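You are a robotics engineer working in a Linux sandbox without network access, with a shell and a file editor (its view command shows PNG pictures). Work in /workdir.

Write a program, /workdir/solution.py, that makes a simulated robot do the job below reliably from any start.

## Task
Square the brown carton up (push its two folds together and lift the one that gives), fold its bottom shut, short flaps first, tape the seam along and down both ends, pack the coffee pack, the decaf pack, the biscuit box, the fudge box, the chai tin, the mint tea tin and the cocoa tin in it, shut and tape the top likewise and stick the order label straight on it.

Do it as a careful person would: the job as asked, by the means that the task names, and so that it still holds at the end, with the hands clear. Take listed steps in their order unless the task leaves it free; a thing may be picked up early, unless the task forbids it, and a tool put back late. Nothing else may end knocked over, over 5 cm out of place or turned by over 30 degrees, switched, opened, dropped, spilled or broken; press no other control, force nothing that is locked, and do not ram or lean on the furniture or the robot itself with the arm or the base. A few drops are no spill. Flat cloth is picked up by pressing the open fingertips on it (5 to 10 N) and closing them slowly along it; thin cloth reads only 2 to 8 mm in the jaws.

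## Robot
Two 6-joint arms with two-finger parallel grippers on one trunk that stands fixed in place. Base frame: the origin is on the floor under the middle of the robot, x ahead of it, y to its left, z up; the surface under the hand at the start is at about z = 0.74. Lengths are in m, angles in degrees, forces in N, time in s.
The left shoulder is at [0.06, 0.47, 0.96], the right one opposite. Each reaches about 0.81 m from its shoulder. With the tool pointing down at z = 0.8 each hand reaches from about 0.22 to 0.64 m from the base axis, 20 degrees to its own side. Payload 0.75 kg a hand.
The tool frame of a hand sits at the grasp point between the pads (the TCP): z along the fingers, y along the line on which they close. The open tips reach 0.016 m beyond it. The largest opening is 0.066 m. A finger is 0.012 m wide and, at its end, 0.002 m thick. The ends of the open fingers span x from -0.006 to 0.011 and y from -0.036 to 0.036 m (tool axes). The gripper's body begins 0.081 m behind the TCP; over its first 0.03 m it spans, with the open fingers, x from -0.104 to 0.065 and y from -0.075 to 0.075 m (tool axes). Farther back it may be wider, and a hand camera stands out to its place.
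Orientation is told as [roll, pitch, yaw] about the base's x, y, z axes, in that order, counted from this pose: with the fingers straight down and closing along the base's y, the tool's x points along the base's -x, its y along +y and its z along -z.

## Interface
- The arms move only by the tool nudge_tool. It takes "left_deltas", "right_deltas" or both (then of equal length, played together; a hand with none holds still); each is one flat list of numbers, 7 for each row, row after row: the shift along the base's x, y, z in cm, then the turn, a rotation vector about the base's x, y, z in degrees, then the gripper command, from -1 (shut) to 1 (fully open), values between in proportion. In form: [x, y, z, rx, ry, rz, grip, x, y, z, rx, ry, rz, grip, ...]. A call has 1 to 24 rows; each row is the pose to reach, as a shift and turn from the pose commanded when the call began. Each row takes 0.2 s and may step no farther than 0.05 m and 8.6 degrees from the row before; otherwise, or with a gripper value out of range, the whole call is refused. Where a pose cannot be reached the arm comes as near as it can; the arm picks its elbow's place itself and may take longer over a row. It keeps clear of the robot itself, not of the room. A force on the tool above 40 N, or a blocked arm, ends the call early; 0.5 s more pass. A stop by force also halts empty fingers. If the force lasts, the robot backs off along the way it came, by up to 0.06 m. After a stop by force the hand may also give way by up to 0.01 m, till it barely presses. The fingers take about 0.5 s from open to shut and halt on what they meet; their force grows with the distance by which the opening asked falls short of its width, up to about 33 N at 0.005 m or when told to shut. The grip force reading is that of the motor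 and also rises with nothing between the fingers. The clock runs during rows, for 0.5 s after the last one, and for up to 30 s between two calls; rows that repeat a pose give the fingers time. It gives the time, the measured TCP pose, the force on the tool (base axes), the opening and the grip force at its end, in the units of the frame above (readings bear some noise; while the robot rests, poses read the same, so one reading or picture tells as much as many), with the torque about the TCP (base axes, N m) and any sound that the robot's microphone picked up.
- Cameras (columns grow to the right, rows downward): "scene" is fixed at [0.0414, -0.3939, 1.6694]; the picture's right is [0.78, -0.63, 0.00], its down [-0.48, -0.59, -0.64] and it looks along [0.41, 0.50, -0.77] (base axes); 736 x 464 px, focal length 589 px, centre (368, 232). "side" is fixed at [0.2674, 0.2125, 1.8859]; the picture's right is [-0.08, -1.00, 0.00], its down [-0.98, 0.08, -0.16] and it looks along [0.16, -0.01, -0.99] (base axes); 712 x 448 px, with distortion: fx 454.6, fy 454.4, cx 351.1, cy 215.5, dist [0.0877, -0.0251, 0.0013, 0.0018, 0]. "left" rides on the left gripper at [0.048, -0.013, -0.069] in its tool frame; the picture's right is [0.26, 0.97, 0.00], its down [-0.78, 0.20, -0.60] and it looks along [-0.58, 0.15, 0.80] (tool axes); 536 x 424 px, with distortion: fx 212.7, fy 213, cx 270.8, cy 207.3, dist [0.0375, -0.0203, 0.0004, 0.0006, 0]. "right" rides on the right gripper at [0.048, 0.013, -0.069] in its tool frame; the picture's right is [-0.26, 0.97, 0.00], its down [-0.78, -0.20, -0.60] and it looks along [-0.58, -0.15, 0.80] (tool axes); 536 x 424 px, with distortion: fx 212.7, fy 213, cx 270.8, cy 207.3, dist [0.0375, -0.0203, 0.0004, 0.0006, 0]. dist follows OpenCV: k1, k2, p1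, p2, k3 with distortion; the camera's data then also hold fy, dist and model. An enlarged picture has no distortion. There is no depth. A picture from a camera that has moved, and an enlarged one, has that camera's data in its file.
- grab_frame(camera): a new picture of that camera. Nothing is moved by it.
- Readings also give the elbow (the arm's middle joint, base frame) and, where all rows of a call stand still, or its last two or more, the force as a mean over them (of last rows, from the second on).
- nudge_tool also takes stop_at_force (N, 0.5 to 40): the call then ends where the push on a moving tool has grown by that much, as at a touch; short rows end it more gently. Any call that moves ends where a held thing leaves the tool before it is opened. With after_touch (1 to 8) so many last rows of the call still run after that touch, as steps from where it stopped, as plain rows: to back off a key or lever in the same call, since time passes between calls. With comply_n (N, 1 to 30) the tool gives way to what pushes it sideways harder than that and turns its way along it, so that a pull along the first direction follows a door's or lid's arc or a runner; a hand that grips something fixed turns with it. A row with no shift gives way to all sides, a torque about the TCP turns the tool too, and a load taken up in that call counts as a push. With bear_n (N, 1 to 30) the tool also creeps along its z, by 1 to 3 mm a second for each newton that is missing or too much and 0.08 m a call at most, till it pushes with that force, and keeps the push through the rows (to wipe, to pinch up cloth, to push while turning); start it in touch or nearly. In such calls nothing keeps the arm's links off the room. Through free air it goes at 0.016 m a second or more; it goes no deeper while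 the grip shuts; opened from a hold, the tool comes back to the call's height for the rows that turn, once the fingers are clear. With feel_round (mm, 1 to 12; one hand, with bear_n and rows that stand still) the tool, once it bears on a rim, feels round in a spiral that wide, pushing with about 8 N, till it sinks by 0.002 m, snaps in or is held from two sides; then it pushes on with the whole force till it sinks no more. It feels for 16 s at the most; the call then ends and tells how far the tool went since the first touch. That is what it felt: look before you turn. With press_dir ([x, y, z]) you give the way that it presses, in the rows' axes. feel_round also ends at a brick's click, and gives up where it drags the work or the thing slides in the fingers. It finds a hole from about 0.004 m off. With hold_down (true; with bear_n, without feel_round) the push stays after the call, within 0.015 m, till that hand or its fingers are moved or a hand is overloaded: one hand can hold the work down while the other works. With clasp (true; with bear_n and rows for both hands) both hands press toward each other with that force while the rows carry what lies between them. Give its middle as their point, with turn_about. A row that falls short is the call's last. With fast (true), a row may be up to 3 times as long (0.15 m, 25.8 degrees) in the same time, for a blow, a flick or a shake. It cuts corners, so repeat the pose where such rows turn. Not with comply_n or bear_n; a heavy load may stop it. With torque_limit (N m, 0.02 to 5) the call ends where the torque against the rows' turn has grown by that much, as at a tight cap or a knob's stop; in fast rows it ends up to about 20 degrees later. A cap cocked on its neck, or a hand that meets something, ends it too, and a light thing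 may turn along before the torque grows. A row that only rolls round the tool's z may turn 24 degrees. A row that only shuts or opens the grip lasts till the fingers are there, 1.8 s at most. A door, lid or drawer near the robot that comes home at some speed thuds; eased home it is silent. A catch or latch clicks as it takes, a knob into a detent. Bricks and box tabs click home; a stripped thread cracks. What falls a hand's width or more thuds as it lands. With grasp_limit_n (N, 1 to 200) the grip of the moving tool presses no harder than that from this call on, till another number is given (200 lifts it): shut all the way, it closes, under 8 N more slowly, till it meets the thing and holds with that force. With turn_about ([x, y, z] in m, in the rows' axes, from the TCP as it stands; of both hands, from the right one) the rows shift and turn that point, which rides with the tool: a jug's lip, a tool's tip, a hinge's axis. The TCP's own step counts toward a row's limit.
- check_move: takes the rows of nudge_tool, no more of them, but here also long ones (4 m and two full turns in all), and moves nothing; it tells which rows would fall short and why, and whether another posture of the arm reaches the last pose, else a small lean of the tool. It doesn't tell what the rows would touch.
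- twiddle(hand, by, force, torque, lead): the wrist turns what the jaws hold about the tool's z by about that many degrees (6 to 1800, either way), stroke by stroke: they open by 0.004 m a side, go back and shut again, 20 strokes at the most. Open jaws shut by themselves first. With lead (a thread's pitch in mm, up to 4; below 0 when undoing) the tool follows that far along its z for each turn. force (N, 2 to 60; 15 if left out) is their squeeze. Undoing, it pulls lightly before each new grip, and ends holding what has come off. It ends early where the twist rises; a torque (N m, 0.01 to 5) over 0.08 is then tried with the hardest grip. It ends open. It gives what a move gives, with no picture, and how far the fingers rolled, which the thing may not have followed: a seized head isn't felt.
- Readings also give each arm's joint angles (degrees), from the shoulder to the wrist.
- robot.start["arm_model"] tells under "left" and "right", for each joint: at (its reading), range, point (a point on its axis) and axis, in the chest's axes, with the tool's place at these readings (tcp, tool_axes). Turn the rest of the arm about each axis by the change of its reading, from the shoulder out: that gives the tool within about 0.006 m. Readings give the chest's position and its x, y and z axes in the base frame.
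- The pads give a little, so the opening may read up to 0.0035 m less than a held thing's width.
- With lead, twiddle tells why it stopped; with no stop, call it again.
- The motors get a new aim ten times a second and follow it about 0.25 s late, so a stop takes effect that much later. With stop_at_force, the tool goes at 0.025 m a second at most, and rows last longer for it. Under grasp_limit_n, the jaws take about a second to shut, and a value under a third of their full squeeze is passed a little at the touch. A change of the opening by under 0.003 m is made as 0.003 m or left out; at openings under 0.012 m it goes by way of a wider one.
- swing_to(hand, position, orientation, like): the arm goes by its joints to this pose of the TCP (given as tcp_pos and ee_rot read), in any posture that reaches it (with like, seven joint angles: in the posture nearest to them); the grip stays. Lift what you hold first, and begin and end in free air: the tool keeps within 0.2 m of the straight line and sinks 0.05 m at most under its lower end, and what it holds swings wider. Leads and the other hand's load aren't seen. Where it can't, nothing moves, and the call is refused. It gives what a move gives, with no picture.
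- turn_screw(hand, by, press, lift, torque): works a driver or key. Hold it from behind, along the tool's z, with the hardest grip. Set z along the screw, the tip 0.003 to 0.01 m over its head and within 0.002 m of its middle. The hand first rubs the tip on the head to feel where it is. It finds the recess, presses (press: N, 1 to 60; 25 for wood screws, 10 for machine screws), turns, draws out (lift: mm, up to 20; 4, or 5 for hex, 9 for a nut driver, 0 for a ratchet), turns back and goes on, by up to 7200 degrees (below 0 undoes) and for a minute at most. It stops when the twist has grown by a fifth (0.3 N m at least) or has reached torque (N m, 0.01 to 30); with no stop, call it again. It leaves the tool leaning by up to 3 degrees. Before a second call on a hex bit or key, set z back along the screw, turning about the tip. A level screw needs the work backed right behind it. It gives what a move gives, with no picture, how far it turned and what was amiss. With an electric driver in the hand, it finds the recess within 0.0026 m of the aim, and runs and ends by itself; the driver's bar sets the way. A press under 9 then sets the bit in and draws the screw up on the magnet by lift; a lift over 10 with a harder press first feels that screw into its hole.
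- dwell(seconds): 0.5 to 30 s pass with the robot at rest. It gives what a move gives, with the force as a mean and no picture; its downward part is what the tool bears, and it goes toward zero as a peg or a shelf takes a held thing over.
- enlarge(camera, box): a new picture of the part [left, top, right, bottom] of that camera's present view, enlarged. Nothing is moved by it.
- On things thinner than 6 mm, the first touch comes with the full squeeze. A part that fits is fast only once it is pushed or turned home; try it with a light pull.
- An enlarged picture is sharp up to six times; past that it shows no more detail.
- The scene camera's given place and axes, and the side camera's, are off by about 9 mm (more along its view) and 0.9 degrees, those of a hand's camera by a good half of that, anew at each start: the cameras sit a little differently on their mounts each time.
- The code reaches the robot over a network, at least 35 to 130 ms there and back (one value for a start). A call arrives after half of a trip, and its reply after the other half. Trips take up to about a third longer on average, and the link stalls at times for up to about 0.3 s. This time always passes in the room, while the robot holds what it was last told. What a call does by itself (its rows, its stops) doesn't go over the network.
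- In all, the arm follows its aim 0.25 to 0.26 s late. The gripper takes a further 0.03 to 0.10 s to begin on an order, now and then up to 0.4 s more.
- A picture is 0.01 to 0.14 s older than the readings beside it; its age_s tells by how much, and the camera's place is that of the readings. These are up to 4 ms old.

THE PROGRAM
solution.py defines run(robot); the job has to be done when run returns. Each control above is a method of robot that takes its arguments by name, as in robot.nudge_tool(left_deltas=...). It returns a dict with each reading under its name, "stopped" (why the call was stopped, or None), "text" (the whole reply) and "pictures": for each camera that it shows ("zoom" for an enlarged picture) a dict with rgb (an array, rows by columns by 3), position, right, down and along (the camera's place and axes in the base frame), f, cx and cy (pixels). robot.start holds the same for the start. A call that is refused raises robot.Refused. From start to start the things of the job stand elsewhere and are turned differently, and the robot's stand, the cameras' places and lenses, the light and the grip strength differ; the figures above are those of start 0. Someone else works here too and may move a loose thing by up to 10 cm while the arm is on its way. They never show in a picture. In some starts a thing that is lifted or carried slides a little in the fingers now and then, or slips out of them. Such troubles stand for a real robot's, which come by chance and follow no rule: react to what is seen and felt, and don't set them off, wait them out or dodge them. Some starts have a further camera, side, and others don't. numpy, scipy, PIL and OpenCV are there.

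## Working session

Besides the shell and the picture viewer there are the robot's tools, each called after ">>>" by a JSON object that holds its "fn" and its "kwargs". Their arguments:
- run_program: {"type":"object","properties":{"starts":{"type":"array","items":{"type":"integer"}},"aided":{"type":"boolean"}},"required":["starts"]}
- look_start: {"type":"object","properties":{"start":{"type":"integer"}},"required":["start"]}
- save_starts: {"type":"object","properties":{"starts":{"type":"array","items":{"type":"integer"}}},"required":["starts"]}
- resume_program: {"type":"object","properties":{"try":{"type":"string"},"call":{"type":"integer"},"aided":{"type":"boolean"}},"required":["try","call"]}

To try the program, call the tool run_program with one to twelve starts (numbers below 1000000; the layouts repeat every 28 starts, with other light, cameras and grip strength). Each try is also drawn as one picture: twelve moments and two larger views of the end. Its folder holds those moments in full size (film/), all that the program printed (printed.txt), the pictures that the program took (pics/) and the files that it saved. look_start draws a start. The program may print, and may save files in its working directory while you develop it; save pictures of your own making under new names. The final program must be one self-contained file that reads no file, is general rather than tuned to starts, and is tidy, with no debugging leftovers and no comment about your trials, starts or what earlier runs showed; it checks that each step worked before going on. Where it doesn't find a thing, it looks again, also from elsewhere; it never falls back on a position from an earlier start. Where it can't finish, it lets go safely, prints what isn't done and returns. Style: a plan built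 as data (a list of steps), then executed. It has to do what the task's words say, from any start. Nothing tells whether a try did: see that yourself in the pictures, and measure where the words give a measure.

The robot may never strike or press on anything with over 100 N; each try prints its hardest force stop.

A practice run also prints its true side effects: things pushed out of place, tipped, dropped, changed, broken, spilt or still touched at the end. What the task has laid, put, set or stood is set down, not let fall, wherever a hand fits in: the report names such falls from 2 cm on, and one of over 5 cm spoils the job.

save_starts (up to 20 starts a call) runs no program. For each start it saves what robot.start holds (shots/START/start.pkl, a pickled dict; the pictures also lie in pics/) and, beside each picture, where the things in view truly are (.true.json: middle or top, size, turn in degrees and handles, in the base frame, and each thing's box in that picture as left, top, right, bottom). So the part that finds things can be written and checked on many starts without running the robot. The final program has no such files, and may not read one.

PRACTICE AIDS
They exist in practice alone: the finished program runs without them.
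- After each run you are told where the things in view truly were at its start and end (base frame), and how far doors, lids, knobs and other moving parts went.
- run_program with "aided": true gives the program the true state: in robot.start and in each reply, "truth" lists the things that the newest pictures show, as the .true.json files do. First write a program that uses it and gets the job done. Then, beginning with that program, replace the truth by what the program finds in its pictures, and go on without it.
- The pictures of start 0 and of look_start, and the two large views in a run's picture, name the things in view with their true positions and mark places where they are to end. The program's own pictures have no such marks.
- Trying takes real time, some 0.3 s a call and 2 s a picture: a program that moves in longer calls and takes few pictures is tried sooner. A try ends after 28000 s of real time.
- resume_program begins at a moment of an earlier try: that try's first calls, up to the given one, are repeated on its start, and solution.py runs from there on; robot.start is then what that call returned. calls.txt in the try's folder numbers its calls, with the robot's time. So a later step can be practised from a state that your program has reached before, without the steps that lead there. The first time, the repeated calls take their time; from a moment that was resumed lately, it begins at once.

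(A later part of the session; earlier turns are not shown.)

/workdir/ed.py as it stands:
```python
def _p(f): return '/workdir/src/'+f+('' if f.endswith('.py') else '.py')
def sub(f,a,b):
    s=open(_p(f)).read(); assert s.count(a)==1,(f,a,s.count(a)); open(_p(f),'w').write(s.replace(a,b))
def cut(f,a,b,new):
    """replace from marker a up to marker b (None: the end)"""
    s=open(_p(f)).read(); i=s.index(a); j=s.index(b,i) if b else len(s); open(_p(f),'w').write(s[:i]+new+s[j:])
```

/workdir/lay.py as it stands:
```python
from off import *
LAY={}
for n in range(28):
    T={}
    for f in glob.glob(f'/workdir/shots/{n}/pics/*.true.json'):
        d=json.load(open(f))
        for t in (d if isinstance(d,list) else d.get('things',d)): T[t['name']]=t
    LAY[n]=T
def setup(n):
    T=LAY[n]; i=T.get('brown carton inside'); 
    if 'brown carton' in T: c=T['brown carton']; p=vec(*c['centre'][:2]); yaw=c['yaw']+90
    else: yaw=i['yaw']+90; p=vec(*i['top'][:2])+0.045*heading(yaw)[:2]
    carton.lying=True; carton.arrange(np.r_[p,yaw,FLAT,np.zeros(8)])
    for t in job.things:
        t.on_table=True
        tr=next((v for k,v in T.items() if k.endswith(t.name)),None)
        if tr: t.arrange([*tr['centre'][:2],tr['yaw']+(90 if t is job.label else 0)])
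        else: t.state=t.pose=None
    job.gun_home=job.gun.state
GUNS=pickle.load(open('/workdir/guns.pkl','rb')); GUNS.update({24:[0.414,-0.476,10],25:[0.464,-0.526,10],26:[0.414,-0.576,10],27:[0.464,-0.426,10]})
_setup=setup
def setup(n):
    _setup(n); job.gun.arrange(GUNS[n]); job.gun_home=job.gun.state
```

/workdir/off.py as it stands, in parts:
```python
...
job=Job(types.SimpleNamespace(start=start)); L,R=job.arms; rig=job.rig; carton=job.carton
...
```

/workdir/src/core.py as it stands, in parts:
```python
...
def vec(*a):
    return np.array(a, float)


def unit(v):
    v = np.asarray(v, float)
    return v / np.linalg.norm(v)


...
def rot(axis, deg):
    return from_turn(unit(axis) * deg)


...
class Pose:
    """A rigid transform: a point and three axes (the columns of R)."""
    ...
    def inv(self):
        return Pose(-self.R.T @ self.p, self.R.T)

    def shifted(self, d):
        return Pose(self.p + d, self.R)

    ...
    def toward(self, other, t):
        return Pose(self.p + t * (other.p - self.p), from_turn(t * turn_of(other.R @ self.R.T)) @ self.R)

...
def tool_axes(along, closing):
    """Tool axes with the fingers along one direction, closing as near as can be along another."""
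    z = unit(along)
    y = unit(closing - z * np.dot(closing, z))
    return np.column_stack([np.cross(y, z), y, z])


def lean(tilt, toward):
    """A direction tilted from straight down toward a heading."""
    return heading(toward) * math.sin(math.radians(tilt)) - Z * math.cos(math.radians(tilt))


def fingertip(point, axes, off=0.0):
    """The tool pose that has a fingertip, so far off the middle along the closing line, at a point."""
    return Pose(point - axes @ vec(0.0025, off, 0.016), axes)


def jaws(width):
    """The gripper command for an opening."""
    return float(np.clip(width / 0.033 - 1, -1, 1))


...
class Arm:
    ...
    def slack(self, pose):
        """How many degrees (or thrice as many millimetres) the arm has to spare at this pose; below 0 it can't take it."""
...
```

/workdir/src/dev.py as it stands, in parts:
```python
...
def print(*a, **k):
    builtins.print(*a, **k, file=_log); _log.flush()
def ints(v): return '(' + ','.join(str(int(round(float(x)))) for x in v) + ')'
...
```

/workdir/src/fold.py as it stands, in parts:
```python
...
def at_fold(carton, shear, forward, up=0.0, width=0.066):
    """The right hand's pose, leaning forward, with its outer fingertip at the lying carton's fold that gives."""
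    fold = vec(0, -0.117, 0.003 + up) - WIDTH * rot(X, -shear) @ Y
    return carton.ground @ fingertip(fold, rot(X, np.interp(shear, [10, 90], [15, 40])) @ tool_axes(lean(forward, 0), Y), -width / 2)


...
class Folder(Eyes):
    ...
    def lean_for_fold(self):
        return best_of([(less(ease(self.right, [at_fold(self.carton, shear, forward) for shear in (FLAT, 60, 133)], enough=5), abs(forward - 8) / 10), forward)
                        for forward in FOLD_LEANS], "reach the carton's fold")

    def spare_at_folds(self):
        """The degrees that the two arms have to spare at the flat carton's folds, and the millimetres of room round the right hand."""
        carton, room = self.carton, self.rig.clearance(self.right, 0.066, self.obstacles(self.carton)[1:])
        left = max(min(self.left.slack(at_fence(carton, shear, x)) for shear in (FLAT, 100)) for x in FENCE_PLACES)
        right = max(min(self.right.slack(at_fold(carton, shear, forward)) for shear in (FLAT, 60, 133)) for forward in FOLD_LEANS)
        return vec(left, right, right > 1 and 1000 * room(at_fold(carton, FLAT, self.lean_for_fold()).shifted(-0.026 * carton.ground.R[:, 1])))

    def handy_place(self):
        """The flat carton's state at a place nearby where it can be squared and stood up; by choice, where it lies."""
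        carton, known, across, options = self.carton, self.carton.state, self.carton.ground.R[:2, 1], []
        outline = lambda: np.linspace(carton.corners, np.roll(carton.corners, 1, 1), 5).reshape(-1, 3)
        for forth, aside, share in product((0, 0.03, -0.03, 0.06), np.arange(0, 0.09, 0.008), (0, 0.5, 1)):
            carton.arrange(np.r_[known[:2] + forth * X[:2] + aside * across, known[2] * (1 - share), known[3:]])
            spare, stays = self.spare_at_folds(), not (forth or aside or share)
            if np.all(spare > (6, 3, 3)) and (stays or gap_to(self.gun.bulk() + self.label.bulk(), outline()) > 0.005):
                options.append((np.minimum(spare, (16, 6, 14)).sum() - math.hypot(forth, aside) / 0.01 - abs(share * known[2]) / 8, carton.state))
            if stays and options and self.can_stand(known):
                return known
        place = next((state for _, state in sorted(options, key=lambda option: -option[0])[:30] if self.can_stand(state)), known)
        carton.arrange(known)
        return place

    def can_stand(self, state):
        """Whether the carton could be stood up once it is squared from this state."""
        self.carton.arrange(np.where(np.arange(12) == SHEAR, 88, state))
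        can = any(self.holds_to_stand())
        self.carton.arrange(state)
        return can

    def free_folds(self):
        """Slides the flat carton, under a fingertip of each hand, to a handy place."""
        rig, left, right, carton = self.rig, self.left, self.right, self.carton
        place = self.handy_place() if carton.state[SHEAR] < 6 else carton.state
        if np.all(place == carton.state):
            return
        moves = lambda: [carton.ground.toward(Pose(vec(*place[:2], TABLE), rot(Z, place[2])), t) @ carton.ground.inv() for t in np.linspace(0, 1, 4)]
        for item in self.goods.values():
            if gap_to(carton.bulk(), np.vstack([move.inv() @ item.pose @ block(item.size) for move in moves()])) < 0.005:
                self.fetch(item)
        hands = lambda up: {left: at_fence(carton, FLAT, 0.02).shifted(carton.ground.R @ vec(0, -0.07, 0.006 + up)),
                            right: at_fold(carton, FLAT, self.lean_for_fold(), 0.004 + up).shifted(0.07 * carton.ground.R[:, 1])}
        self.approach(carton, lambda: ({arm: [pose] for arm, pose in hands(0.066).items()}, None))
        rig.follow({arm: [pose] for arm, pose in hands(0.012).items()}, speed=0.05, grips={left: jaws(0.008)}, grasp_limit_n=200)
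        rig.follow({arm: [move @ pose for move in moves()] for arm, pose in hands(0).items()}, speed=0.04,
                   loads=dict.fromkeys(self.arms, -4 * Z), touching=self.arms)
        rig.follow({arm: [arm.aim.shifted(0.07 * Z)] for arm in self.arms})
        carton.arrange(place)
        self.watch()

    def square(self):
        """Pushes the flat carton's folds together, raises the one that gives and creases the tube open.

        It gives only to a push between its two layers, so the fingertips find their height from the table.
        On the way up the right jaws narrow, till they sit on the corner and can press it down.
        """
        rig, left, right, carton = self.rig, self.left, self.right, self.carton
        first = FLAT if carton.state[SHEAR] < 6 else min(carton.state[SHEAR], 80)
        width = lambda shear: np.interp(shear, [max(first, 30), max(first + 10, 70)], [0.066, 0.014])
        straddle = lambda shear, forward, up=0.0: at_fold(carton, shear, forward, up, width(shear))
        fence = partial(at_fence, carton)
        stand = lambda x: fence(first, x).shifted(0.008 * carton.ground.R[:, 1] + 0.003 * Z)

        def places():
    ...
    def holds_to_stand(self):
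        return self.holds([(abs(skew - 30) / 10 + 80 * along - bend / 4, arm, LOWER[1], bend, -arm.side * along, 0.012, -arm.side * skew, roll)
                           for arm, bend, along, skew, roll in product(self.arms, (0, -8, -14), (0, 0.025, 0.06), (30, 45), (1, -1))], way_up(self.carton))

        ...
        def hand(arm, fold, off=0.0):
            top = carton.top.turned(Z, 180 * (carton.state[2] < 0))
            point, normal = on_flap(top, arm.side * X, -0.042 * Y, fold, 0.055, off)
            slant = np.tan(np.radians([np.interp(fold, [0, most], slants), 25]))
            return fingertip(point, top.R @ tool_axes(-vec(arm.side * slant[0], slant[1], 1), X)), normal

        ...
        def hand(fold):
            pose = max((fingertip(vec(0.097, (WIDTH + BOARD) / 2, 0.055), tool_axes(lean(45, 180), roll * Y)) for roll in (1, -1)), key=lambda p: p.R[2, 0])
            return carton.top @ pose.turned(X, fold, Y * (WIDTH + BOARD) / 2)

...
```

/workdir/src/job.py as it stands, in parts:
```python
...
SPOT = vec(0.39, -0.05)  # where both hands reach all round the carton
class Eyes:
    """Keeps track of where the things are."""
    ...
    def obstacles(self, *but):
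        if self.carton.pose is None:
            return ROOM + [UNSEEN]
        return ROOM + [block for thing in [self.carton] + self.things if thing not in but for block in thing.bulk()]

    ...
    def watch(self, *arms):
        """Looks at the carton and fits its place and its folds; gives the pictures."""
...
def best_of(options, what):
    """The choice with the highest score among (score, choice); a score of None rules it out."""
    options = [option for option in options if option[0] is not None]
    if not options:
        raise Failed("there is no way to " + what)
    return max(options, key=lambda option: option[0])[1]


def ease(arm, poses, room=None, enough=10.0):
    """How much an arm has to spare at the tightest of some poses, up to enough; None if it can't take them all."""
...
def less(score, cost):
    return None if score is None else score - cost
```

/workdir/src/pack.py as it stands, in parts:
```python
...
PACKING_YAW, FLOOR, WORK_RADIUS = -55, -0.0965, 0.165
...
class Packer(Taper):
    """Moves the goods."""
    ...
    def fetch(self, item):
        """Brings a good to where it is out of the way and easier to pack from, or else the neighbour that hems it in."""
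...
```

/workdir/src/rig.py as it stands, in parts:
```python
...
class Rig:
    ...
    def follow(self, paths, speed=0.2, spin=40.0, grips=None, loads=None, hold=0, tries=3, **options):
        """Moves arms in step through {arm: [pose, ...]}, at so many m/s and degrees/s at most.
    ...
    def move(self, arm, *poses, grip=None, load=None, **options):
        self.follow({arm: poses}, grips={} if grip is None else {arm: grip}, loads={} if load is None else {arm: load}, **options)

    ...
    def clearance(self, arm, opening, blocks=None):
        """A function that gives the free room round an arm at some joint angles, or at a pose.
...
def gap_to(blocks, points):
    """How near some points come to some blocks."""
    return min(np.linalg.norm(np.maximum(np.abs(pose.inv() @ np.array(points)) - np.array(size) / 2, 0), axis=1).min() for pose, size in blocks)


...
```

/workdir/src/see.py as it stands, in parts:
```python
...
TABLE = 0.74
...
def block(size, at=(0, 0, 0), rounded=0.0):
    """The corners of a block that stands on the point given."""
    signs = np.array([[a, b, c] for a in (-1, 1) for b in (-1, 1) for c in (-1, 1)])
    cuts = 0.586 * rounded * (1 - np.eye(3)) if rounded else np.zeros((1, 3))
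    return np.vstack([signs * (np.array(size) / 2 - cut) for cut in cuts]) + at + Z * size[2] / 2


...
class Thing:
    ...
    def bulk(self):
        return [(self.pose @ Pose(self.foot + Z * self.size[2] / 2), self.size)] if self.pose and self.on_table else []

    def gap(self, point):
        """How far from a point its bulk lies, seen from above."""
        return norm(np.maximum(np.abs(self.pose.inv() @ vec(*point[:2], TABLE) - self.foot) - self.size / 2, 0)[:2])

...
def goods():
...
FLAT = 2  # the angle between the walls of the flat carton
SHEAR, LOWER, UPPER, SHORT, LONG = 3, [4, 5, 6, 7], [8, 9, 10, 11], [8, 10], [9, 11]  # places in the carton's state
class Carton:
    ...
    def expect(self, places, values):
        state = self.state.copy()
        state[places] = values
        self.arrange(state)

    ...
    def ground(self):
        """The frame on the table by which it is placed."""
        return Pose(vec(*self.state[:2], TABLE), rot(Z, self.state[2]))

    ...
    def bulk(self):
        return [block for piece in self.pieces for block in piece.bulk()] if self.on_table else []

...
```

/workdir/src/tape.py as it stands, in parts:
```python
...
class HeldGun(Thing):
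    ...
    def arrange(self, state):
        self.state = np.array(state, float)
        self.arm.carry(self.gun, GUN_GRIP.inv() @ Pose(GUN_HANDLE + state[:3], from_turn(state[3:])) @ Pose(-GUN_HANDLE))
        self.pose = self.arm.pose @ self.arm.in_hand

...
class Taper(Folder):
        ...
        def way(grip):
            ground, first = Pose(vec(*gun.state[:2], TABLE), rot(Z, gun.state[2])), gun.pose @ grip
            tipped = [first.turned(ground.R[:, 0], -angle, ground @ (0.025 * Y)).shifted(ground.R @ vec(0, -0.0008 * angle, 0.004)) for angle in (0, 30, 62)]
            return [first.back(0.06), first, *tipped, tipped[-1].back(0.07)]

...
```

>>> {"fn": "run_program", "kwargs": {"starts": [26,25,1,2,5,17], "aided": true}}

```text
start 26: the program ran to its end; ended at 255 s after 167 calls; force stops 0; side effects: none; picture: runs/204_start26/film.png
truly, at the start (base frame, m): brown carton middle [0.343, -0.121, 0.742], turned -57.0 degrees; coffee pack middle [0.308, 0.127, 0.757], turned 14.0 degrees; brown carton inside top [0.305, -0.145, 0.828], turned -57.0 degrees; decaf pack middle [0.607, -0.115, 0.757], turned -132.0 degrees; biscuit box middle [0.307, 0.239, 0.755], turned 54.0 degrees; fudge box middle [0.528, 0.13, 0.754], turned -179.0 degrees; chai tin middle [0.608, 0.188, 0.758], turned 89.0 degrees; mint tea tin middle [0.422, 0.12, 0.758], turned 50.0 degrees; cocoa tin middle [0.54, 0.262, 0.758], turned -116.0 degrees; order label middle [0.774, -0.486, 0.815], turned -92.0 degrees; brown carton left wall middle [0.324, -0.091, 0.749], turned to 2.0 degrees (shut 90.0, open 0.0); brown carton left bottom flap middle [0.248, -0.14, 0.749], turned to 0.0 degrees (shut 90.0, open 0.0); brown carton front bottom flap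 middle [0.264, -0.171, 0.742], turned to 0.0 degrees (shut 90.0, open 0.0); brown carton left top flap middle [0.399, -0.043, 0.749], turned to 0.0 degrees (shut 90.0, open 0.0); brown carton front top flap middle [0.422, -0.07, 0.742], turned to 0.0 degrees (shut 90.0, open 0.0); brown carton back wall middle [0.434, -0.264, 0.752], turned to 178.0 degrees (shut 90.0, open 0.0)
truly, at the end (base frame, m): brown carton middle [0.36, -0.138, 0.742], turned -75.0 degrees; coffee pack middle [0.432, 0.227, 0.757], turned 0.0 degrees; brown carton inside top [0.317, -0.15, 0.828], turned -75.0 degrees; decaf pack middle [0.607, -0.115, 0.757], turned -132.0 degrees; biscuit box middle [0.307, 0.239, 0.755], turned 54.0 degrees; fudge box middle [0.528, 0.13, 0.754], turned -179.0 degrees; chai tin middle [0.608, 0.188, 0.758], turned 89.0 degrees; mint tea tin middle [0.428, 0.354, 0.758], turned 89.0 degrees; cocoa tin middle [0.54, 0.262, 0.758], turned -116.0 degrees; order label middle [0.774, -0.486, 0.815], turned -92.0 degrees; brown carton right bottom flap middle [0.305, -0.279, 0.829], turned to -0.0 degrees (shut 90.0, open 0.0); brown carton right wall middle [0.392, -0.255, 0.829], turned to 90.3 degrees (shut 90.0, open 0.0); brown carton back bottom flap middle [0.269, -0.161, 0.916], turned to -0.2 degrees (shut 90.0, open 0.0); brown carton back wall middle [0.36, -0.137, 0.915], turned to 89.7 degrees (shut 90.0, open 0.0); brown carton left wall middle [0.328, -0.02, 0.829], turned to 90.3 degrees (shut 90.0, open 0.0); brown carton left top flap middle [0.415, 0.003, 0.829], turned to 0.0 degrees (shut 90.0, open 0.0)
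truly, parts that move: brown carton left wall turns from 90 (shut) to 0 (open) degrees: 2 at the start, 2 to 135 on the way, 90.3 at the end; brown carton left bottom flap turns from 90 (shut) to 0 (open) degrees: 0 at the start, 0 to 1.3 on the way, 1.3 at the end; brown carton front bottom flap turns from 90 (shut) to 0 (open) degrees: 0 at the start, 0 to 0 on the way, 0 at the end; brown carton left top flap turns from 90 (shut) to 0 (open) degrees: 0 at the start, 0 to 0 on the way, 0 at the end; brown carton front top flap turns from 90 (shut) to 0 (open) degrees: 0 at the start, 0 to 0 on the way, 0 at the end; brown carton back wall turns from 90 (shut) to 0 (open) degrees: 178 at the start, 45 to 178 on the way, 89.7 at the end; brown carton back top flap turns from 90 (shut) to 0 (open) degrees: 0 at the start, 0 to 0 on the way, 0 at the end; brown carton right bottom flap turns from 90 (shut) to 0 (open) degrees: -0 at the start, -0 to -0 on the way, -0 at the end

start 25: the program ran to its end; ended at 143 s after 95 calls; force stops 0; side effects: none; picture: runs/204_start25/film.png
truly, at the start (base frame, m): coffee pack middle [0.323, 0.192, 0.757], turned 1.0 degrees; brown carton inside top [0.446, -0.131, 0.828], turned -95.0 degrees; decaf pack middle [0.688, 0.142, 0.757], turned 93.0 degrees; biscuit box middle [0.431, 0.329, 0.755], turned -100.0 degrees; fudge box middle [0.675, -0.145, 0.754], turned 84.0 degrees; chai tin middle [0.312, 0.287, 0.758], turned 22.0 degrees; mint tea tin middle [0.521, 0.335, 0.758], turned 108.0 degrees; cocoa tin middle [0.497, 0.224, 0.758], turned -13.0 degrees; order label middle [0.695, -0.47, 0.815], turned -90.0 degrees; brown carton left bottom flap middle [0.404, -0.091, 0.749],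 turned to 0.0 degrees (shut 90.0, open 0.0); brown carton front bottom flap middle [0.397, -0.126, 0.742], turned to 0.0 degrees (shut 90.0, open 0.0); brown carton left wall middle [0.494, -0.1, 0.749], turned to 2.0 degrees (shut 90.0, open 0.0); brown carton back bottom flap middle [0.381, -0.295, 0.752], turned to 0.0 degrees (shut 90.0, open 0.0); brown carton back wall middle [0.475, -0.304, 0.752], turned to 178.0 degrees (shut 90.0, open 0.0); brown carton left top flap middle [0.583, -0.108, 0.749], turned to 0.0 degrees (shut 90.0, open 0.0); brown carton front top flap middle [0.584, -0.144, 0.742], turned to 0.0 degrees (shut 90.0, open 0.0)
truly, at the end (base frame, m): brown carton middle [0.491, -0.135, 0.742], turned -95.0 degrees; coffee pack middle [0.323, 0.192, 0.757], turned 1.0 degrees; brown carton inside top [0.446, -0.131, 0.828], turned -95.0 degrees; decaf pack middle [0.688, 0.142, 0.757], turned 93.0 degrees; biscuit box middle [0.431, 0.329, 0.755], turned -100.0 degrees; fudge box middle [0.675, -0.145, 0.754], turned 84.0 degrees; chai tin middle [0.312, 0.287, 0.758], turned 22.0 degrees; mint tea tin middle [0.521, 0.335, 0.758], turned 108.0 degrees; cocoa tin middle [0.497, 0.224, 0.758], turned -13.0 degrees; order label middle [0.695, -0.47, 0.815], turned -90.0 degrees; brown carton right wall middle [0.471, -0.339, 0.745], turned to 2.0 degrees (shut 90.0, open 0.0); brown carton back wall middle [0.475, -0.304, 0.752], turned to 178.0 degrees (shut 90.0, open 0.0); brown carton left wall middle [0.494, -0.1, 0.749], turned to 2.0 degrees (shut 90.0, open 0.0); brown carton left bottom flap middle [0.404, -0.091, 0.749], turned to 0.0 degrees (shut 90.0, open 0.0); brown carton right top flap middle [0.561, -0.347, 0.745], turned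 to -0.0 degrees (shut 90.0, open 0.0); brown carton right bottom flap middle [0.382, -0.33, 0.745], turned to -0.0 degrees (shut 90.0, open 0.0)
truly, parts that move: brown carton left bottom flap turns from 90 (shut) to 0 (open) degrees: 0 at the start, 0 to 0 on the way, 0 at the end; brown carton front bottom flap turns from 90 (shut) to 0 (open) degrees: 0 at the start, 0 to 0 on the way, 0 at the end; brown carton left wall turns from 90 (shut) to 0 (open) degrees: 2 at the start, 2 to 2 on the way, 2 at the end; brown carton back bottom flap turns from 90 (shut) to 0 (open) degrees: 0 at the start, 0 to 0 on the way, 0 at the end; brown carton back wall turns from 90 (shut) to 0 (open) degrees: 178 at the start, 178 to 178 on the way, 178 at the end; brown carton left top flap turns from 90 (shut) to 0 (open) degrees: 0 at the start, 0 to 0 on the way, 0 at the end; brown carton front top flap turns from 90 (shut) to 0 (open) degrees: 0 at the start, 0 to 0 on the way, 0 at the end; brown carton back top flap turns from 90 (shut) to 0 (open) degrees: 0 at the start, 0 to 0 on the way, 0 at the end

start 1: the program ran to its end; ended at 151 s after 82 calls; force stops 0; side effects: none; picture: runs/204_start1/film.png
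truly, at the start (base frame, m): brown carton middle [0.408, 0.033, 0.742], turned -78.0 degrees; coffee pack middle [0.328, 0.335, 0.757], turned 0.0 degrees; brown carton inside top [0.365, 0.023, 0.828], turned -78.0 degrees; decaf pack middle [0.347, 0.465, 0.757], turned 122.0 degrees; biscuit box middle [0.499, 0.283, 0.755], turned 96.0 degrees; fudge box middle [0.666, 0.375, 0.754], turned 103.0 degrees; chai tin middle [0.64, 0.279, 0.758], turned -71.0 degrees; mint tea tin middle [0.449, 0.468, 0.758], turned 162.0 degrees; cocoa tin middle [0.361, 0.208, 0.758], turned -166.0 degrees; order label middle [0.73, -0.256, 0.815], turned -62.0 degrees; brown carton front bottom flap middle [0.316, 0.013, 0.742], turned to 0.0 degrees (shut 90.0, open 0.0); brown carton back bottom flap middle [0.352, -0.153, 0.752], turned to 0.0 degrees (shut 90.0, open 0.0); brown carton left bottom flap middle [0.313, 0.048, 0.749], turned to 0.0 degrees (shut 90.0, open 0.0); brown carton back wall middle [0.443, -0.133, 0.752], turned to 178.0 degrees (shut 90.0, open 0.0); brown carton left wall middle [0.401, 0.067, 0.749], turned to 2.0 degrees (shut 90.0, open 0.0); brown carton front top flap middle [0.5, 0.052, 0.742], turned to 0.0 degrees (shut 90.0, open 0.0)
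truly, at the end (base frame, m): brown carton middle [0.302, -0.044, 0.876], turned -90.0 degrees; coffee pack middle [0.328, 0.335, 0.757], turned 0.0 degrees; brown carton inside top [0.389, -0.045, 0.921], turned -90.0 degrees; decaf pack middle [0.347, 0.465, 0.757], turned 122.0 degrees; biscuit box middle [0.499, 0.283, 0.755], turned 96.0 degrees; fudge box middle [0.666, 0.375, 0.754], turned 103.0 degrees; chai tin middle [0.64, 0.279, 0.758], turned -71.0 degrees; mint tea tin middle [0.449, 0.468, 0.758], turned 162.0 degrees; cocoa tin middle [0.363, 0.232, 0.758], turned -171.0 degrees; order label middle [0.73, -0.256, 0.815], turned -62.0 degrees; brown carton left bottom flap middle [0.39, 0.076, 0.966], turned to -0.0 degrees (shut 90.0, open 0.0); brown carton right bottom flap middle [0.389, -0.168, 0.966], turned to 0.0 degrees (shut 90.0, open 0.0); brown carton left wall middle [0.39, 0.076, 0.876], turned to 89.2 degrees (shut 90.0, open 0.0); brown carton front bottom flap middle [0.303, -0.044, 0.97], turned to 1.0 degrees (shut 90.0, open 0.0); brown carton right wall middle [0.389, -0.168, 0.876], turned to 89.2 degrees (shut 90.0, open 0.0); brown carton back bottom flap middle [0.476, -0.047, 0.97], turned to -0.2 degrees (shut 90.0, open 0.0)
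truly, parts that move: brown carton front bottom flap turns from 90 (shut) to 0 (open) degrees: 0 at the start, 0 to 1 on the way, 1 at the end; brown carton back bottom flap turns from 90 (shut) to 0 (open) degrees: 0 at the start, -0.2 to 1.4 on the way, -0.2 at the end; brown carton left bottom flap turns from 90 (shut) to 0 (open) degrees: 0 at the start, 0 to 0 on the way, -0 at the end; brown carton back wall turns from 90 (shut) to 0 (open) degrees: 178 at the start, 45 to 178 on the way, 90.8 at the end; brown carton left wall turns from 90 (shut) to 0 (open) degrees: 2 at the start, 2 to 135 on the way, 89.2 at the end; brown carton front top flap turns from 90 (shut) to 0 (open) degrees: 0 at the start, 0 to 0 on the way, 0 at the end; brown carton back top flap turns from 90 (shut) to 0 (open) degrees: 0 at the start, 0 to 0.1 on the way, 0.1 at the end; brown carton left top flap turns from 90 (shut) to 0 (open) degrees: 0 at the start, 0 to 0 on the way, -0 at the end

start 2: the program ran to its end; ended at 174 s after 97 calls; force stops 0; side effects: none; picture: runs/204_start2/film.png
truly, at the start (base frame, m): brown carton middle [0.438, -0.018, 0.742], turned -89.0 degrees; coffee pack middle [0.412, 0.181, 0.757], turned 102.0 degrees; brown carton inside top [0.394, -0.018, 0.828], turned -89.0 degrees; decaf pack middle [0.637, 0.222, 0.757], turned 70.0 degrees; biscuit box middle [0.528, 0.225, 0.755], turned -124.0 degrees; fudge box middle [0.63, 0.378, 0.754], turned -68.0 degrees; chai tin middle [0.314, 0.175, 0.758], turned 170.0 degrees; mint tea tin middle [0.36, 0.369, 0.758], turned 5.0 degrees; cocoa tin middle [0.479, 0.333, 0.758], turned -6.0 degrees; order label middle [0.686, -0.296, 0.815], turned -106.0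 degrees; brown carton left bottom flap middle [0.348, 0.017, 0.749], turned to 0.0 degrees (shut 90.0, open 0.0); brown carton front bottom flap middle [0.344, -0.019, 0.742], turned to 0.0 degrees (shut 90.0, open 0.0); brown carton left wall middle [0.438, 0.018, 0.749], turned to 2.0 degrees (shut 90.0, open 0.0); brown carton back bottom flap middle [0.346, -0.188, 0.752], turned to 0.0 degrees (shut 90.0, open 0.0); brown carton back wall middle [0.44, -0.187, 0.752], turned to 178.0 degrees (shut 90.0, open 0.0); brown carton left top flap middle [0.528, 0.019, 0.749], turned to 0.0 degrees (shut 90.0, open 0.0)
truly, at the end (base frame, m): brown carton middle [0.308, -0.044, 0.876], turned -90.0 degrees; coffee pack middle [0.371, 0.274, 0.757], turned -180.0 degrees; brown carton inside top [0.394, -0.044, 0.921], turned -90.0 degrees; decaf pack middle [0.637, 0.222, 0.757], turned 70.0 degrees; biscuit box middle [0.528, 0.225, 0.755], turned -124.0 degrees; fudge box middle [0.63, 0.378, 0.754], turned -68.0 degrees; chai tin middle [0.315, 0.19, 0.758], turned -177.0 degrees; mint tea tin middle [0.36, 0.369, 0.758], turned 5.0 degrees; cocoa tin middle [0.479, 0.333, 0.758], turned -6.0 degrees; order label middle [0.686, -0.296, 0.815], turned -106.0 degrees; brown carton left bottom flap middle [0.394, 0.076, 0.966], turned to 0.7 degrees (shut 90.0, open 0.0); brown carton right bottom flap middle [0.395, -0.167, 0.966], turned to 0.0 degrees (shut 90.0, open 0.0); brown carton left wall middle [0.394, 0.076, 0.876], turned to 88.7 degrees (shut 90.0, open 0.0); brown carton front bottom flap middle [0.308, -0.044, 0.97], turned to 0.0 degrees (shut 90.0, open 0.0); brown carton right wall middle [0.395, -0.167, 0.876], turned to 88.7 degrees (shut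 90.0, open 0.0); brown carton back bottom flap middle [0.482, -0.047, 0.97], turned to -0.4 degrees (shut 90.0, open 0.0)
truly, parts that move: brown carton left bottom flap turns from 90 (shut) to 0 (open) degrees: 0 at the start, 0 to 0.7 on the way, 0.7 at the end; brown carton front bottom flap turns from 90 (shut) to 0 (open) degrees: 0 at the start, 0 to 0 on the way, 0 at the end; brown carton left wall turns from 90 (shut) to 0 (open) degrees: 2 at the start, 2 to 135 on the way, 88.7 at the end; brown carton back bottom flap turns from 90 (shut) to 0 (open) degrees: 0 at the start, -0.4 to 1.4 on the way, -0.4 at the end; brown carton back wall turns from 90 (shut) to 0 (open) degrees: 178 at the start, 45 to 178 on the way, 91.3 at the end; brown carton left top flap turns from 90 (shut) to 0 (open) degrees: 0 at the start, 0 to 0 on the way, -0 at the end; brown carton front top flap turns from 90 (shut) to 0 (open) degrees: 0 at the start, 0 to 0 on the way, 0 at the end; brown carton back top flap turns from 90 (shut) to 0 (open) degrees: 0 at the start, 0 to 0.1 on the way, 0.1 at the end

start 5: the program ran to its end; ended at 152 s after 83 calls; force stops 0; side effects: none; picture: runs/204_start5/film.png
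truly, at the start (base frame, m): brown carton middle [0.404, 0.02, 0.742], turned -68.0 degrees; coffee pack middle [0.341, 0.291, 0.757], turned -17.0 degrees; brown carton inside top [0.363, 0.004, 0.828], turned -68.0 degrees; decaf pack middle [0.584, 0.496, 0.757], turned 74.0 degrees; biscuit box middle [0.338, 0.536, 0.755], turned -69.0 degrees; fudge box middle [0.477, 0.248, 0.754], turned 46.0 degrees; chai tin middle [0.311, 0.382, 0.758], turned -159.0 degrees; mint tea tin middle [0.62, 0.116, 0.758], turned -107.0 degrees; cocoa tin middle [0.423, 0.417, 0.758], turned -43.0 degrees; order label middle [0.686, -0.288, 0.815], turned -70.0 degrees; brown carton left bottom flap middle [0.308, 0.019, 0.749], turned to 0.0 degrees (shut 90.0, open 0.0); brown carton front bottom flap middle [0.317, -0.015, 0.742], turned to 0.0 degrees (shut 90.0, open 0.0); brown carton left wall middle [0.391, 0.053, 0.749], turned to 2.0 degrees (shut 90.0, open 0.0); brown carton back bottom flap middle [0.381, -0.172, 0.752], turned to 0.0 degrees (shut 90.0, open 0.0); brown carton left top flap middle [0.474, 0.087, 0.749], turned to 0.0 degrees (shut 90.0, open 0.0); brown carton front top flap middle [0.491, 0.056, 0.742], turned to 0.0 degrees (shut 90.0, open 0.0)
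truly, at the end (base frame, m): brown carton middle [0.305, -0.046, 0.876], turned -90.0 degrees; coffee pack middle [0.341, 0.291, 0.757], turned -17.0 degrees; brown carton inside top [0.391, -0.046, 0.921], turned -90.0 degrees; decaf pack middle [0.584, 0.496, 0.757], turned 74.0 degrees; biscuit box middle [0.338, 0.536, 0.755], turned -69.0 degrees; fudge box middle [0.477, 0.248, 0.754], turned 46.0 degrees; chai tin middle [0.311, 0.382, 0.758], turned -159.0 degrees; mint tea tin middle [0.62, 0.116, 0.758], turned -107.0 degrees; cocoa tin middle [0.423, 0.417, 0.758], turned -43.0 degrees; order label middle [0.686, -0.288, 0.815], turned -70.0 degrees; brown carton right bottom flap middle [0.391, -0.168, 0.966], turned to -0.0 degrees (shut 90.0, open 0.0); brown carton left bottom flap middle [0.391, 0.076, 0.966], turned to -0.0 degrees (shut 90.0, open 0.0); brown carton right wall middle [0.392, -0.168, 0.876], turned to 89.9 degrees (shut 90.0, open 0.0); brown carton left wall middle [0.391, 0.076, 0.876], turned to 89.9 degrees (shut 90.0, open 0.0); brown carton front bottom flap middle [0.305, -0.046, 0.97], turned to 0.2 degrees (shut 90.0, open 0.0); brown carton back bottom flap middle [0.478, -0.046, 0.97], turned to 0.3 degrees (shut 90.0, open 0.0)
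truly, parts that move: brown carton left bottom flap turns from 90 (shut) to 0 (open) degrees: 0 at the start, 0 to 0 on the way, -0 at the end; brown carton front bottom flap turns from 90 (shut) to 0 (open) degrees: 0 at the start, 0 to 0.2 on the way, 0.2 at the end; brown carton left wall turns from 90 (shut) to 0 (open) degrees: 2 at the start, 2 to 135 on the way, 89.9 at the end; brown carton back bottom flap turns from 90 (shut) to 0 (open) degrees: 0 at the start, 0 to 1.3 on the way, 0.3 at the end; brown carton left top flap turns from 90 (shut) to 0 (open) degrees: 0 at the start, 0 to 0 on the way, -0 at the end; brown carton front top flap turns from 90 (shut) to 0 (open) degrees: 0 at the start, 0 to 0 on the way, 0 at the end; brown carton back top flap turns from 90 (shut) to 0 (open) degrees: 0 at the start, 0 to 0.1 on the way, 0.1 at the end; brown carton back wall turns from 90 (shut) to 0 (open) degrees: 178 at the start, 45 to 178 on the way, 90.1 at the end

start 17: the program ran to its end; ended at 187 s after 98 calls; force stops 0; side effects: none; picture: runs/204_start17/film.png
truly, at the start (base frame, m): brown carton middle [0.465, 0.018, 0.742], turned -97.0 degrees; coffee pack middle [0.453, 0.272, 0.757], turned 76.0 degrees; brown carton inside top [0.421, 0.024, 0.828], turned -97.0 degrees; decaf pack middle [0.375, 0.28, 0.757], turned -92.0 degrees; biscuit box middle [0.468, 0.446, 0.755], turned -116.0 degrees; fudge box middle [0.6, 0.182, 0.754], turned -137.0 degrees; chai tin middle [0.289, 0.38, 0.758], turned 25.0 degrees; mint tea tin middle [0.359, 0.489, 0.758], turned -50.0 degrees; cocoa tin middle [0.582, 0.404, 0.758], turned -174.0 degrees; order label middle [0.645, -0.32, 0.815], turned -90.0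 degrees; brown carton back bottom flap middle [0.35, -0.138, 0.752], turned to 0.0 degrees (shut 90.0, open 0.0); brown carton front bottom flap middle [0.372, 0.03, 0.742], turned to 0.0 degrees (shut 90.0, open 0.0); brown carton left bottom flap middle [0.38, 0.065, 0.749], turned to 0.0 degrees (shut 90.0, open 0.0); brown carton back wall middle [0.443, -0.15, 0.752], turned to 178.0 degrees (shut 90.0, open 0.0); brown carton left wall middle [0.47, 0.053, 0.749], turned to 2.0 degrees (shut 90.0, open 0.0); brown carton back top flap middle [0.536, -0.163, 0.752], turned to 0.0 degrees (shut 90.0, open 0.0)
truly, at the end (base frame, m): brown carton middle [0.299, -0.045, 0.876], turned -90.0 degrees; coffee pack middle [0.453, 0.273, 0.757], turned 76.0 degrees; brown carton inside top [0.386, -0.044, 0.921], turned -90.0 degrees; decaf pack middle [0.375, 0.28, 0.757], turned -92.0 degrees; biscuit box middle [0.468, 0.446, 0.755], turned -116.0 degrees; fudge box middle [0.584, 0.273, 0.754], turned 90.0 degrees; chai tin middle [0.289, 0.38, 0.758], turned 25.0 degrees; mint tea tin middle [0.359, 0.489, 0.758], turned -50.0 degrees; cocoa tin middle [0.582, 0.404, 0.758], turned -174.0 degrees; order label middle [0.645, -0.32, 0.815], turned -90.0 degrees; brown carton left bottom flap middle [0.385, 0.075, 0.966], turned to 0.5 degrees (shut 90.0, open 0.0); brown carton right bottom flap middle [0.387, -0.168, 0.966], turned to -0.0 degrees (shut 90.0, open 0.0); brown carton front bottom flap middle [0.299, -0.045, 0.97], turned to 0.0 degrees (shut 90.0, open 0.0); brown carton left wall middle [0.385, 0.076, 0.876], turned to 88.4 degrees (shut 90.0, open 0.0); brown carton right wall middle [0.387, -0.168, 0.876], turned to 88.4 degrees (shut 90.0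, open 0.0); brown carton back bottom flap middle [0.474, -0.048, 0.97], turned to -1.0 degrees (shut 90.0, open 0.0)
truly, parts that move: brown carton back bottom flap turns from 90 (shut) to 0 (open) degrees: 0 at the start, -1 to 0.5 on the way, -1 at the end; brown carton front bottom flap turns from 90 (shut) to 0 (open) degrees: 0 at the start, 0 to 0 on the way, 0 at the end; brown carton left bottom flap turns from 90 (shut) to 0 (open) degrees: 0 at the start, 0 to 0.5 on the way, 0.5 at the end; brown carton back wall turns from 90 (shut) to 0 (open) degrees: 178 at the start, 45 to 178 on the way, 91.6 at the end; brown carton left wall turns from 90 (shut) to 0 (open) degrees: 2 at the start, 2 to 135 on the way, 88.4 at the end; brown carton back top flap turns from 90 (shut) to 0 (open) degrees: 0 at the start, 0 to 0 on the way, 0 at the end; brown carton left top flap turns from 90 (shut) to 0 (open) degrees: 0 at the start, 0 to 0 on the way, 0 at the end; brown carton front top flap turns from 90 (shut) to 0 (open) degrees: 0 at the start, 0 to 0 on the way, 0 at the end
```

```bash
cd /workdir; for d in runs/203_*; do echo "== $d"; grep -E 'STEP (2|3|4)|handy|freed|watch|FAILED|>>|Trace|Error|quit|:' $d/log.txt | cut -c1-170; done
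```

```text
== runs/203_*grep: runs/203_*/log.txt: No such file or directory
```

```bash
cd /workdir && for n in 26 25; do d=runs/204_start$n; echo "== $d"; cut -c1-200 $d/log.txt | grep -v 'confirm True' | head -70; done; for n in 1 2 5 17; do grep -E 'handy|freed|FAILED' runs/204_start$n/log.txt; done
```

```text
== runs/204_start26
STEP 0.0 survey  t=0.0
   pick_out True q0.91 orde(9,-6,-90)
   pick_out False q0.91 coff none
   pick_out True q0.91 bisc(8,-4,0)
   pick_out True q0.95 coff(10,-4,0)
    tape(8,-4,0) orde(9,-6,-90) coff(10,-4,0) deca(11,-5,-1) bisc(8,-4,0) fudg(11,-4,0) chai(12,-3,-1) mint(10,-4,-1) coco(11,-2,1) est (397,-196,747) y32 sh2 U(0,0,0,0) | err(8,-3,0) -0.4 up(8,5,0) p
STEP 1.0 make_room  t=78.8
   lifted coffee pack t=93 left g(2,0,32) z(0,0,-100) o47.8
   spare place coffee pack (440,225,0)
   set down t=101.2 | l p(443,225,775) e(1,0,3) r0.5 F(0,0,2) o65.6
   pick_out True q0.63 mint(13,-6,1)
   lifted mint tea tin t=116 left g(2,0,34) z(0,0,-100) o47.5
   spare place mint tea tin (440,350,0)
   set down t=122.4 | l p(441,351,771) e(-2,1,-3) r0.2 F(-1,0,2) o65.9
STEP 2.0 free_folds  t=124.1
   handy (351,-124,32) -> (351,-124,0) (2,35,52)
   watch t=146 m0.97 q0.94 n4 est (386,-215,746) y17 sh2 U(0,0,0,0) | err(10,-5,-1) -0.2 up(10,3,0) phi2 
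   freed (361,-134,17) (24,39,27)
STEP 2.1 square  t=146.1
   watch t=200 m0.98 q0.89 n4 est (369,-142,829) y15 sh91 U(0,0,0,0) | err(9,-5,0) 0.0 up(10,3,0) phi90 
STEP 3.0 stand_up  t=199.9
   FAILED t=199.9 | l p(309,91,1108) e(0,-2,2) r1.6 F(4,-5,2) o65.9 | r p(354,-390,1074) e(-3,-1,-1) r0.9 F(6,-2,1) o65.9
    est (369,-142,829) y15 sh91 U(0,0,0,0) | err(9,-5,0) 0.0 up(10,3,0) phi90 
stand it up: there is no way to stand the carton up
   watch t=214 m0.98 q0.88 n4 est (369,-142,829) y15 sh90 U(0,0,0,0) | err(9,-4,0) -0.0 up(10,3,0) phi90 
   recovered t=214
STEP 3.1 check false t=213.5
STEP 3.0 stand_up  t=213.5
   FAILED t=213.5 | l p(316,83,1108) e(-2,2,2) r1.4 F(4,-6,2) o65.9 | r p(364,-400,1080) e(-2,1,5) r0.4 F(6,-2,1) o65.9
    est (369,-142,829) y15 sh90 U(0,0,0,0) | err(9,-4,0) -0.0 up(10,3,0) phi90 
stand it up: there is no way to stand the carton up
   watch t=227 m0.99 q0.89 n4 est (369,-142,829) y15 sh90 U(0,0,0,0) | err(9,-4,0) 0.0 up(10,3,0) phi90 
   recovered t=227
STEP 3.1 check false t=227.0
STEP 3.0 stand_up  t=227.0
   FAILED t=227.0 | l p(317,83,1108) e(-1,2,1) r1.3 F(4,-6,2) o65.9 | r p(364,-400,1077) e(-2,1,2) r0.9 F(6,-2,2) o65.9
    est (369,-142,829) y15 sh90 U(0,0,0,0) | err(9,-4,0) 0.0 up(10,3,0) phi90 
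stand it up: there is no way to stand the carton up
   watch t=241 m0.99 q0.89 n4 est (369,-142,829) y15 sh90 U(0,0,0,0) | err(9,-4,0) -0.0 up(10,3,0) phi90 
   recovered t=241
STEP 3.1 check false t=240.7
STEP 3.0 stand_up  t=240.7
   FAILED t=240.7 | l p(317,82,1108) e(-1,2,1) r1.4 F(4,-6,2) o65.9 | r p(365,-400,1080) e(-2,1,4) r0.7 F(6,-2,1) o65.9
    est (369,-142,829) y15 sh90 U(0,0,0,0) | err(9,-4,0) -0.0 up(10,3,0) phi90 
stand it up: there is no way to stand the carton up
   watch t=254 m0.98 q0.91 n4 est (369,-142,829) y15 sh90 U(0,0,0,0) | err(9,-4,0) 0.0 up(10,3,0) phi90 
   recovered t=254
STEP 3.1 check false t=254.2
STEP 3.0 stand_up  t=254.2
   FAILED t=254.2 | l p(318,81,1108) e(0,0,2) r1.5 F(4,-6,2) o65.9 | r p(362,-401,1078) e(-5,0,2) r0.5 F(6,-2,2) o65.9
    est (369,-142,829) y15 sh90 U(0,0,0,0) | err(9,-4,0) 0.0 up(10,3,0) phi90 
quit: there is no way to stand the carton up
== runs/204_start25
STEP 0.0 survey  t=0.0
   pick_out True q0.89 orde(7,0,90)
   pick_out False q0.89 coff none
   pick_out True q0.86 coff(2,1,0)
    tape(4,0,0) orde(7,0,90) coff(2,1,0) deca(4,2,0) bisc(2,1,0) fudg(5,0,0) chai(1,1,-1) mint(2,2,-1) coco(2,2,0) est (485,-219,747) y-5 sh2 U(0,0,0,0) | err(3,0,0) 0.4 up(10,-1,0) phi2 
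STEP 1.0 make_room  t=75.7
STEP 2.0 free_folds  t=75.7
   handy (492,-135,-5) -> (466,-95,-5) (4,35,-16)
  >> t=81.2 left hand out of reach, approached as far as the arm can: row 15 (row 15: joint 2 at its end (1 is at the shoulder); short by 0.033 m and 2.0 degrees)
   FAILED t=81.2 | l p(492,-8,834) e(0,0,0) r0.0 F(-5,4,1) o65.9 | r p(472,-324,843) e(0,0,0) r0.0 F(1,-1,3) o65.9
    est (485,-219,747) y-5 sh2 U(0,0,0,0) | err(3,0,-1) 0.4 up(10,-1,0) phi2 
square the carton up: a pose was out of reach
   watch t=92 m0.97 q0.91 n4 est (487,-218,746) y-5 sh-2 U(0,0,0,0) | err(4,1,-1) 0.0 up(10,-1,0) phi2 
   recovered t=92
STEP 2.2 check false t=92.3
STEP 2.0 free_folds  t=92.3
   handy (494,-134,-5) -> (468,-94,-5) (3,35,-16)
  >> t=96.8 left hand out of reach, approached as far as the arm can: row 10 (row 10: joint 2 at its end (1 is at the shoulder); short by 0.027 m and 2.0 degrees)
   FAILED t=96.8 | l p(480,-25,851) e(0,0,0) r0.0 F(-4,3,2) o65.9 | r p(474,-374,889) e(0,0,0) r0.0 F(1,0,1) o65.9
    est (487,-218,746) y-5 sh-2 U(0,0,0,0) | err(4,1,-1) 0.0 up(10,-1,0) phi2 
square the carton up: a pose was out of reach
   watch t=107 m0.97 q0.90 n4 est (487,-219,746) y-5 sh-2 U(0,0,0,0) | err(4,0,-1) 0.0 up(10,-1,0) phi2 
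   recovered t=107
STEP 2.2 check false t=107.1
STEP 2.0 free_folds  t=107.1
   handy (494,-134,-5) -> (468,-94,-5) (3,35,-16)
  >> t=112.0 left hand out of reach, approached as far as the arm can: row 12 (row 12: joint 2 at its end (1 is at the shoulder); short by 0.028 m and 3.0 degrees)
   FAILED t=112.0 | l p(476,-30,842) e(0,0,0) r0.0 F(-5,6,1) o65.9 | r p(475,-351,866) e(0,0,0) r0.0 F(2,0,2) o65.9
    est (487,-219,746) y-5 sh-2 U(0,0,0,0) | err(4,0,-1) 0.0 up(10,-1,0) phi2 
square the carton up: a pose was out of reach
   watch t=122 m0.97 q0.91 n4 est (487,-218,746) y-5 sh-2 U(0,0,0,0) | err(4,0,-1) 0.0 up(10,-1,0) phi2 
   recovered t=122
STEP 2.2 check false t=122.5
STEP 2.0 free_folds  t=122.5
   handy (494,-134,-5) -> (468,-94,-5) (3,35,-16)
  >> t=127.5 left hand out of reach, approached as far as the arm can: row 12 (row 12: joint 2 at its end (1 is at the shoulder); short by 0.029 m and 3.0 degrees)
   FAILED t=127.5 | l p(478,-27,844) e(0,0,0) r0.0 F(-4,5,1) o65.9 | r p(476,-352,866) e(0,0,0) r0.0 F(0,0,2) o65.9
    est (487,-218,746) y-5 sh-2 U(0,0,0,0) | err(4,1,-1) 0.1 up(10,-1,0) phi2 
square the carton up: a pose was out of reach
   watch t=138 m0.97 q0.92 n4 est (486,-219,746) y-5 sh-2 U(0,0,0,0) | err(4,0,-1) 0.1 up(10,-1,0) phi2 
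   recovered t=138
STEP 2.2 check false t=137.9
STEP 2.0 free_folds  t=137.9
   handy (494,-134,-5) -> (468,-94,-5) (4,35,-16)
  >> t=142.7 left hand out of reach, approached as far as the arm can: row 12 (row 12: joint 2 at its end (1 is at the shoulder); short by 0.028 m and 3.0 degrees)
   FAILED t=142.7 | l p(479,-27,845) e(0,0,0) r0.0 F(-6,5,0) o65.9 | r p(474,-353,865) e(0,0,0) r0.0 F(0,0,2) o65.9
    est (486,-219,746) y-5 sh-2 U(0,0,0,0) | err(4,0,-1) 0.1 up(10,-1,0) phi2 
quit: a pose was out of reach
   handy (409,35,11) -> (404,59,11) (22,25,-1)
   freed (408,51,12) (21,21,8)
   handy (434,-17,1) -> (434,15,1) (29,29,-10)
   freed (435,7,2) (29,23,7)
   handy (408,21,22) -> (468,21,22) (16,26,-16)
   freed (469,14,22) (23,24,16)
   handy (470,19,-8) -> (476,59,-8) (27,18,-16)
   freed (479,54,-6) (29,12,8)
```

```bash
cd /workdir && cat > /tmp/e.py <<'E'
from ed import *
cut('fold','    def can_stand(self, state):','    def square(self):','''    def can_stand(self, state):
        """Whether the carton could be stood up once it is squared from this state, also if that leaves it a little off."""
        def can(nearer, turn):
            self.carton.arrange(np.r_[state[:3] + (-nearer, 0, turn), 88, state[4:]])
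            return any(self.holds_to_stand())
        always = can(0, 0) and can(0.012, 3) and can(0.012, -3)
        self.carton.arrange(state)
        return always

    def slide_flat(self, place):
        """Slides the flat carton to a place, under a fingertip of each hand."""
        rig, left, right, carton = self.rig, self.left, self.right, self.carton
        moves = lambda: [carton.ground.toward(Pose(vec(*place[:2], TABLE), rot(Z, place[2])), t) @ carton.ground.inv() for t in np.linspace(0, 1, 4)]
        for item in self.goods.values():
            if gap_to(carton.bulk(), np.vstack([move.inv() @ item.pose @ block(item.size) for move in moves()])) < 0.005:
                self.fetch(item)

        def plan():
            options, room = [], rig.clearance(left, 0.008, self.obstacles(carton)[1:])
            for x, y, tilt in product((0, 0.04, -0.04, -0.08), (0.07, 0.095), (18, 30, 42)):
                pose = carton.ground @ fingertip(vec(x, y, 0.0105), tool_axes(lean(tilt, -90), Y), -0.004)
                options.append((less(ease(left, [pose.shifted(0.066 * Z)] + [move @ pose for move in moves()], room), abs(x) / 0.04 + tilt / 20), pose))
            poses = {left: best_of(options, "slide the carton"),
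                     right: at_fold(carton, FLAT, self.lean_for_fold(), 0.004).shifted(0.07 * carton.ground.R[:, 1])}
            return {arm: [pose.shifted(0.066 * Z)] for arm, pose in poses.items()}, poses

        ways = {arm: [move @ pose for move in moves()] for arm, pose in self.approach(carton, plan).items()}
        drag = lambda way: np.outer([0, 1, 1, 1], 1.5 * unit(way[-1].p - way[0].p + 1e-6)) - 4 * Z
        rig.follow({arm: [way[0].shifted(0.012 * Z)] for arm, way in ways.items()}, speed=0.05, grips={left: jaws(0.008)}, grasp_limit_n=200)
        rig.follow(ways, speed=0.04, loads={arm: drag(way) for arm, way in ways.items()}, touching=self.arms)
        rig.follow({arm: [arm.aim.shifted(0.07 * Z)] for arm in self.arms})
        carton.arrange(place)
        self.watch()

    def free_folds(self):
        for _ in range(3):
            place = self.handy_place() if self.carton.state[SHEAR] < 6 else self.carton.state
            if np.all(place == self.carton.state):
                return
            self.slide_flat(place)

''')
sub('fold','''key=lambda option: -option[0])[:30] if''','''key=lambda option: -option[0])[:60] if''')
E
./py /tmp/e.py && cat > /tmp/a.py <<'E'
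from lay import *
class Stop(Exception): pass
def approach(s,t,plan):
    r=plan(); raise Stop(r)
Eyes.approach=approach; Packer.fetch=lambda s,i:print('   fetch',i.name)
for n in list(range(28))+[26.5]:
    setup(int(n))
    if n==26.5: carton.expect([0,1,2],[0.361,-0.134,17])
    for t in job.goods.values():
        if t.pose is None or t.gap(SPOT)<WORK_RADIUS: t.arrange([0.4,0.5,0])
    k=carton.state; sp=job.spare_at_folds(); t0=time.time(); p=job.handy_place(); dt=time.time()-t0
    if np.all(p==k): print(n,'stays',job.can_stand(k),end='; '); continue
    try: job.slide_flat(p)
    except Stop as e: P=e.args[0][1]; s=' left %s slack %d %d'%(ints(1000*(carton.ground.inv()@P[L].p)),L.slack(P[L].shifted(0.066*Z)),R.slack(P[R].shifted(0.066*Z)))
    carton.arrange(p)
    print('\n',n,ints(k[:3]*vec(1000,1000,1)),ints(sp),'-> %s %s'%(ints((p-k)[:3]*vec(1000,1000,1)),ints(job.spare_at_folds())),'%.1f'%dt,s)
E
./py /tmp/a.py
```

```text
0 stays True; 
 1 (408,33,12) (22,26,-1) -> (-5,23,0) (21,21,15) 1.1  left (3,79,24) slack 32 37
   fetch coffee pack

 2 (438,-18,1) (29,28,-11) -> (-1,32,-1) (30,22,14) 1.4  left (2,79,24) slack 28 31
3 stays True; 4 stays True; 
 5 (404,20,22) (16,26,-15) -> (60,0,0) (23,23,16) 1.2  left (3,79,24) slack 29 35
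6 stays True; 
 7 (432,75,4) (30,14,-6) -> (-2,32,0) (29,10,17) 1.1  left (2,79,24) slack 37 37
8 stays True; 9 stays True; 10 stays True; 11 stays True; 12 stays True; 13 stays True; 14 stays True; 15 stays True; 16 stays True;    fetch fudge box

 17 (465,18,-7) (28,17,-16) -> (5,40,0) (30,12,13) 1.4  left (3,79,24) slack 24 31
18 stays True; 19 stays True; 20 stays True; 21 stays True; 22 stays True; 23 stays True; 24 stays True; 
 25 (491,-135,-5) (5,34,-16) -> (-27,40,0) (17,30,16) 1.1  left (-78,104,24) slack 10 32

 26 (343,-121,33) (3,35,54) -> (0,0,-33) (27,22,42) 1.2  left (2,79,24) slack 16 43
27 stays True; 
 26.5 (361,-134,17) (23,38,23) -> (0,0,-17) (25,24,27) 1.3  left (3,79,24) slack 20 34
```

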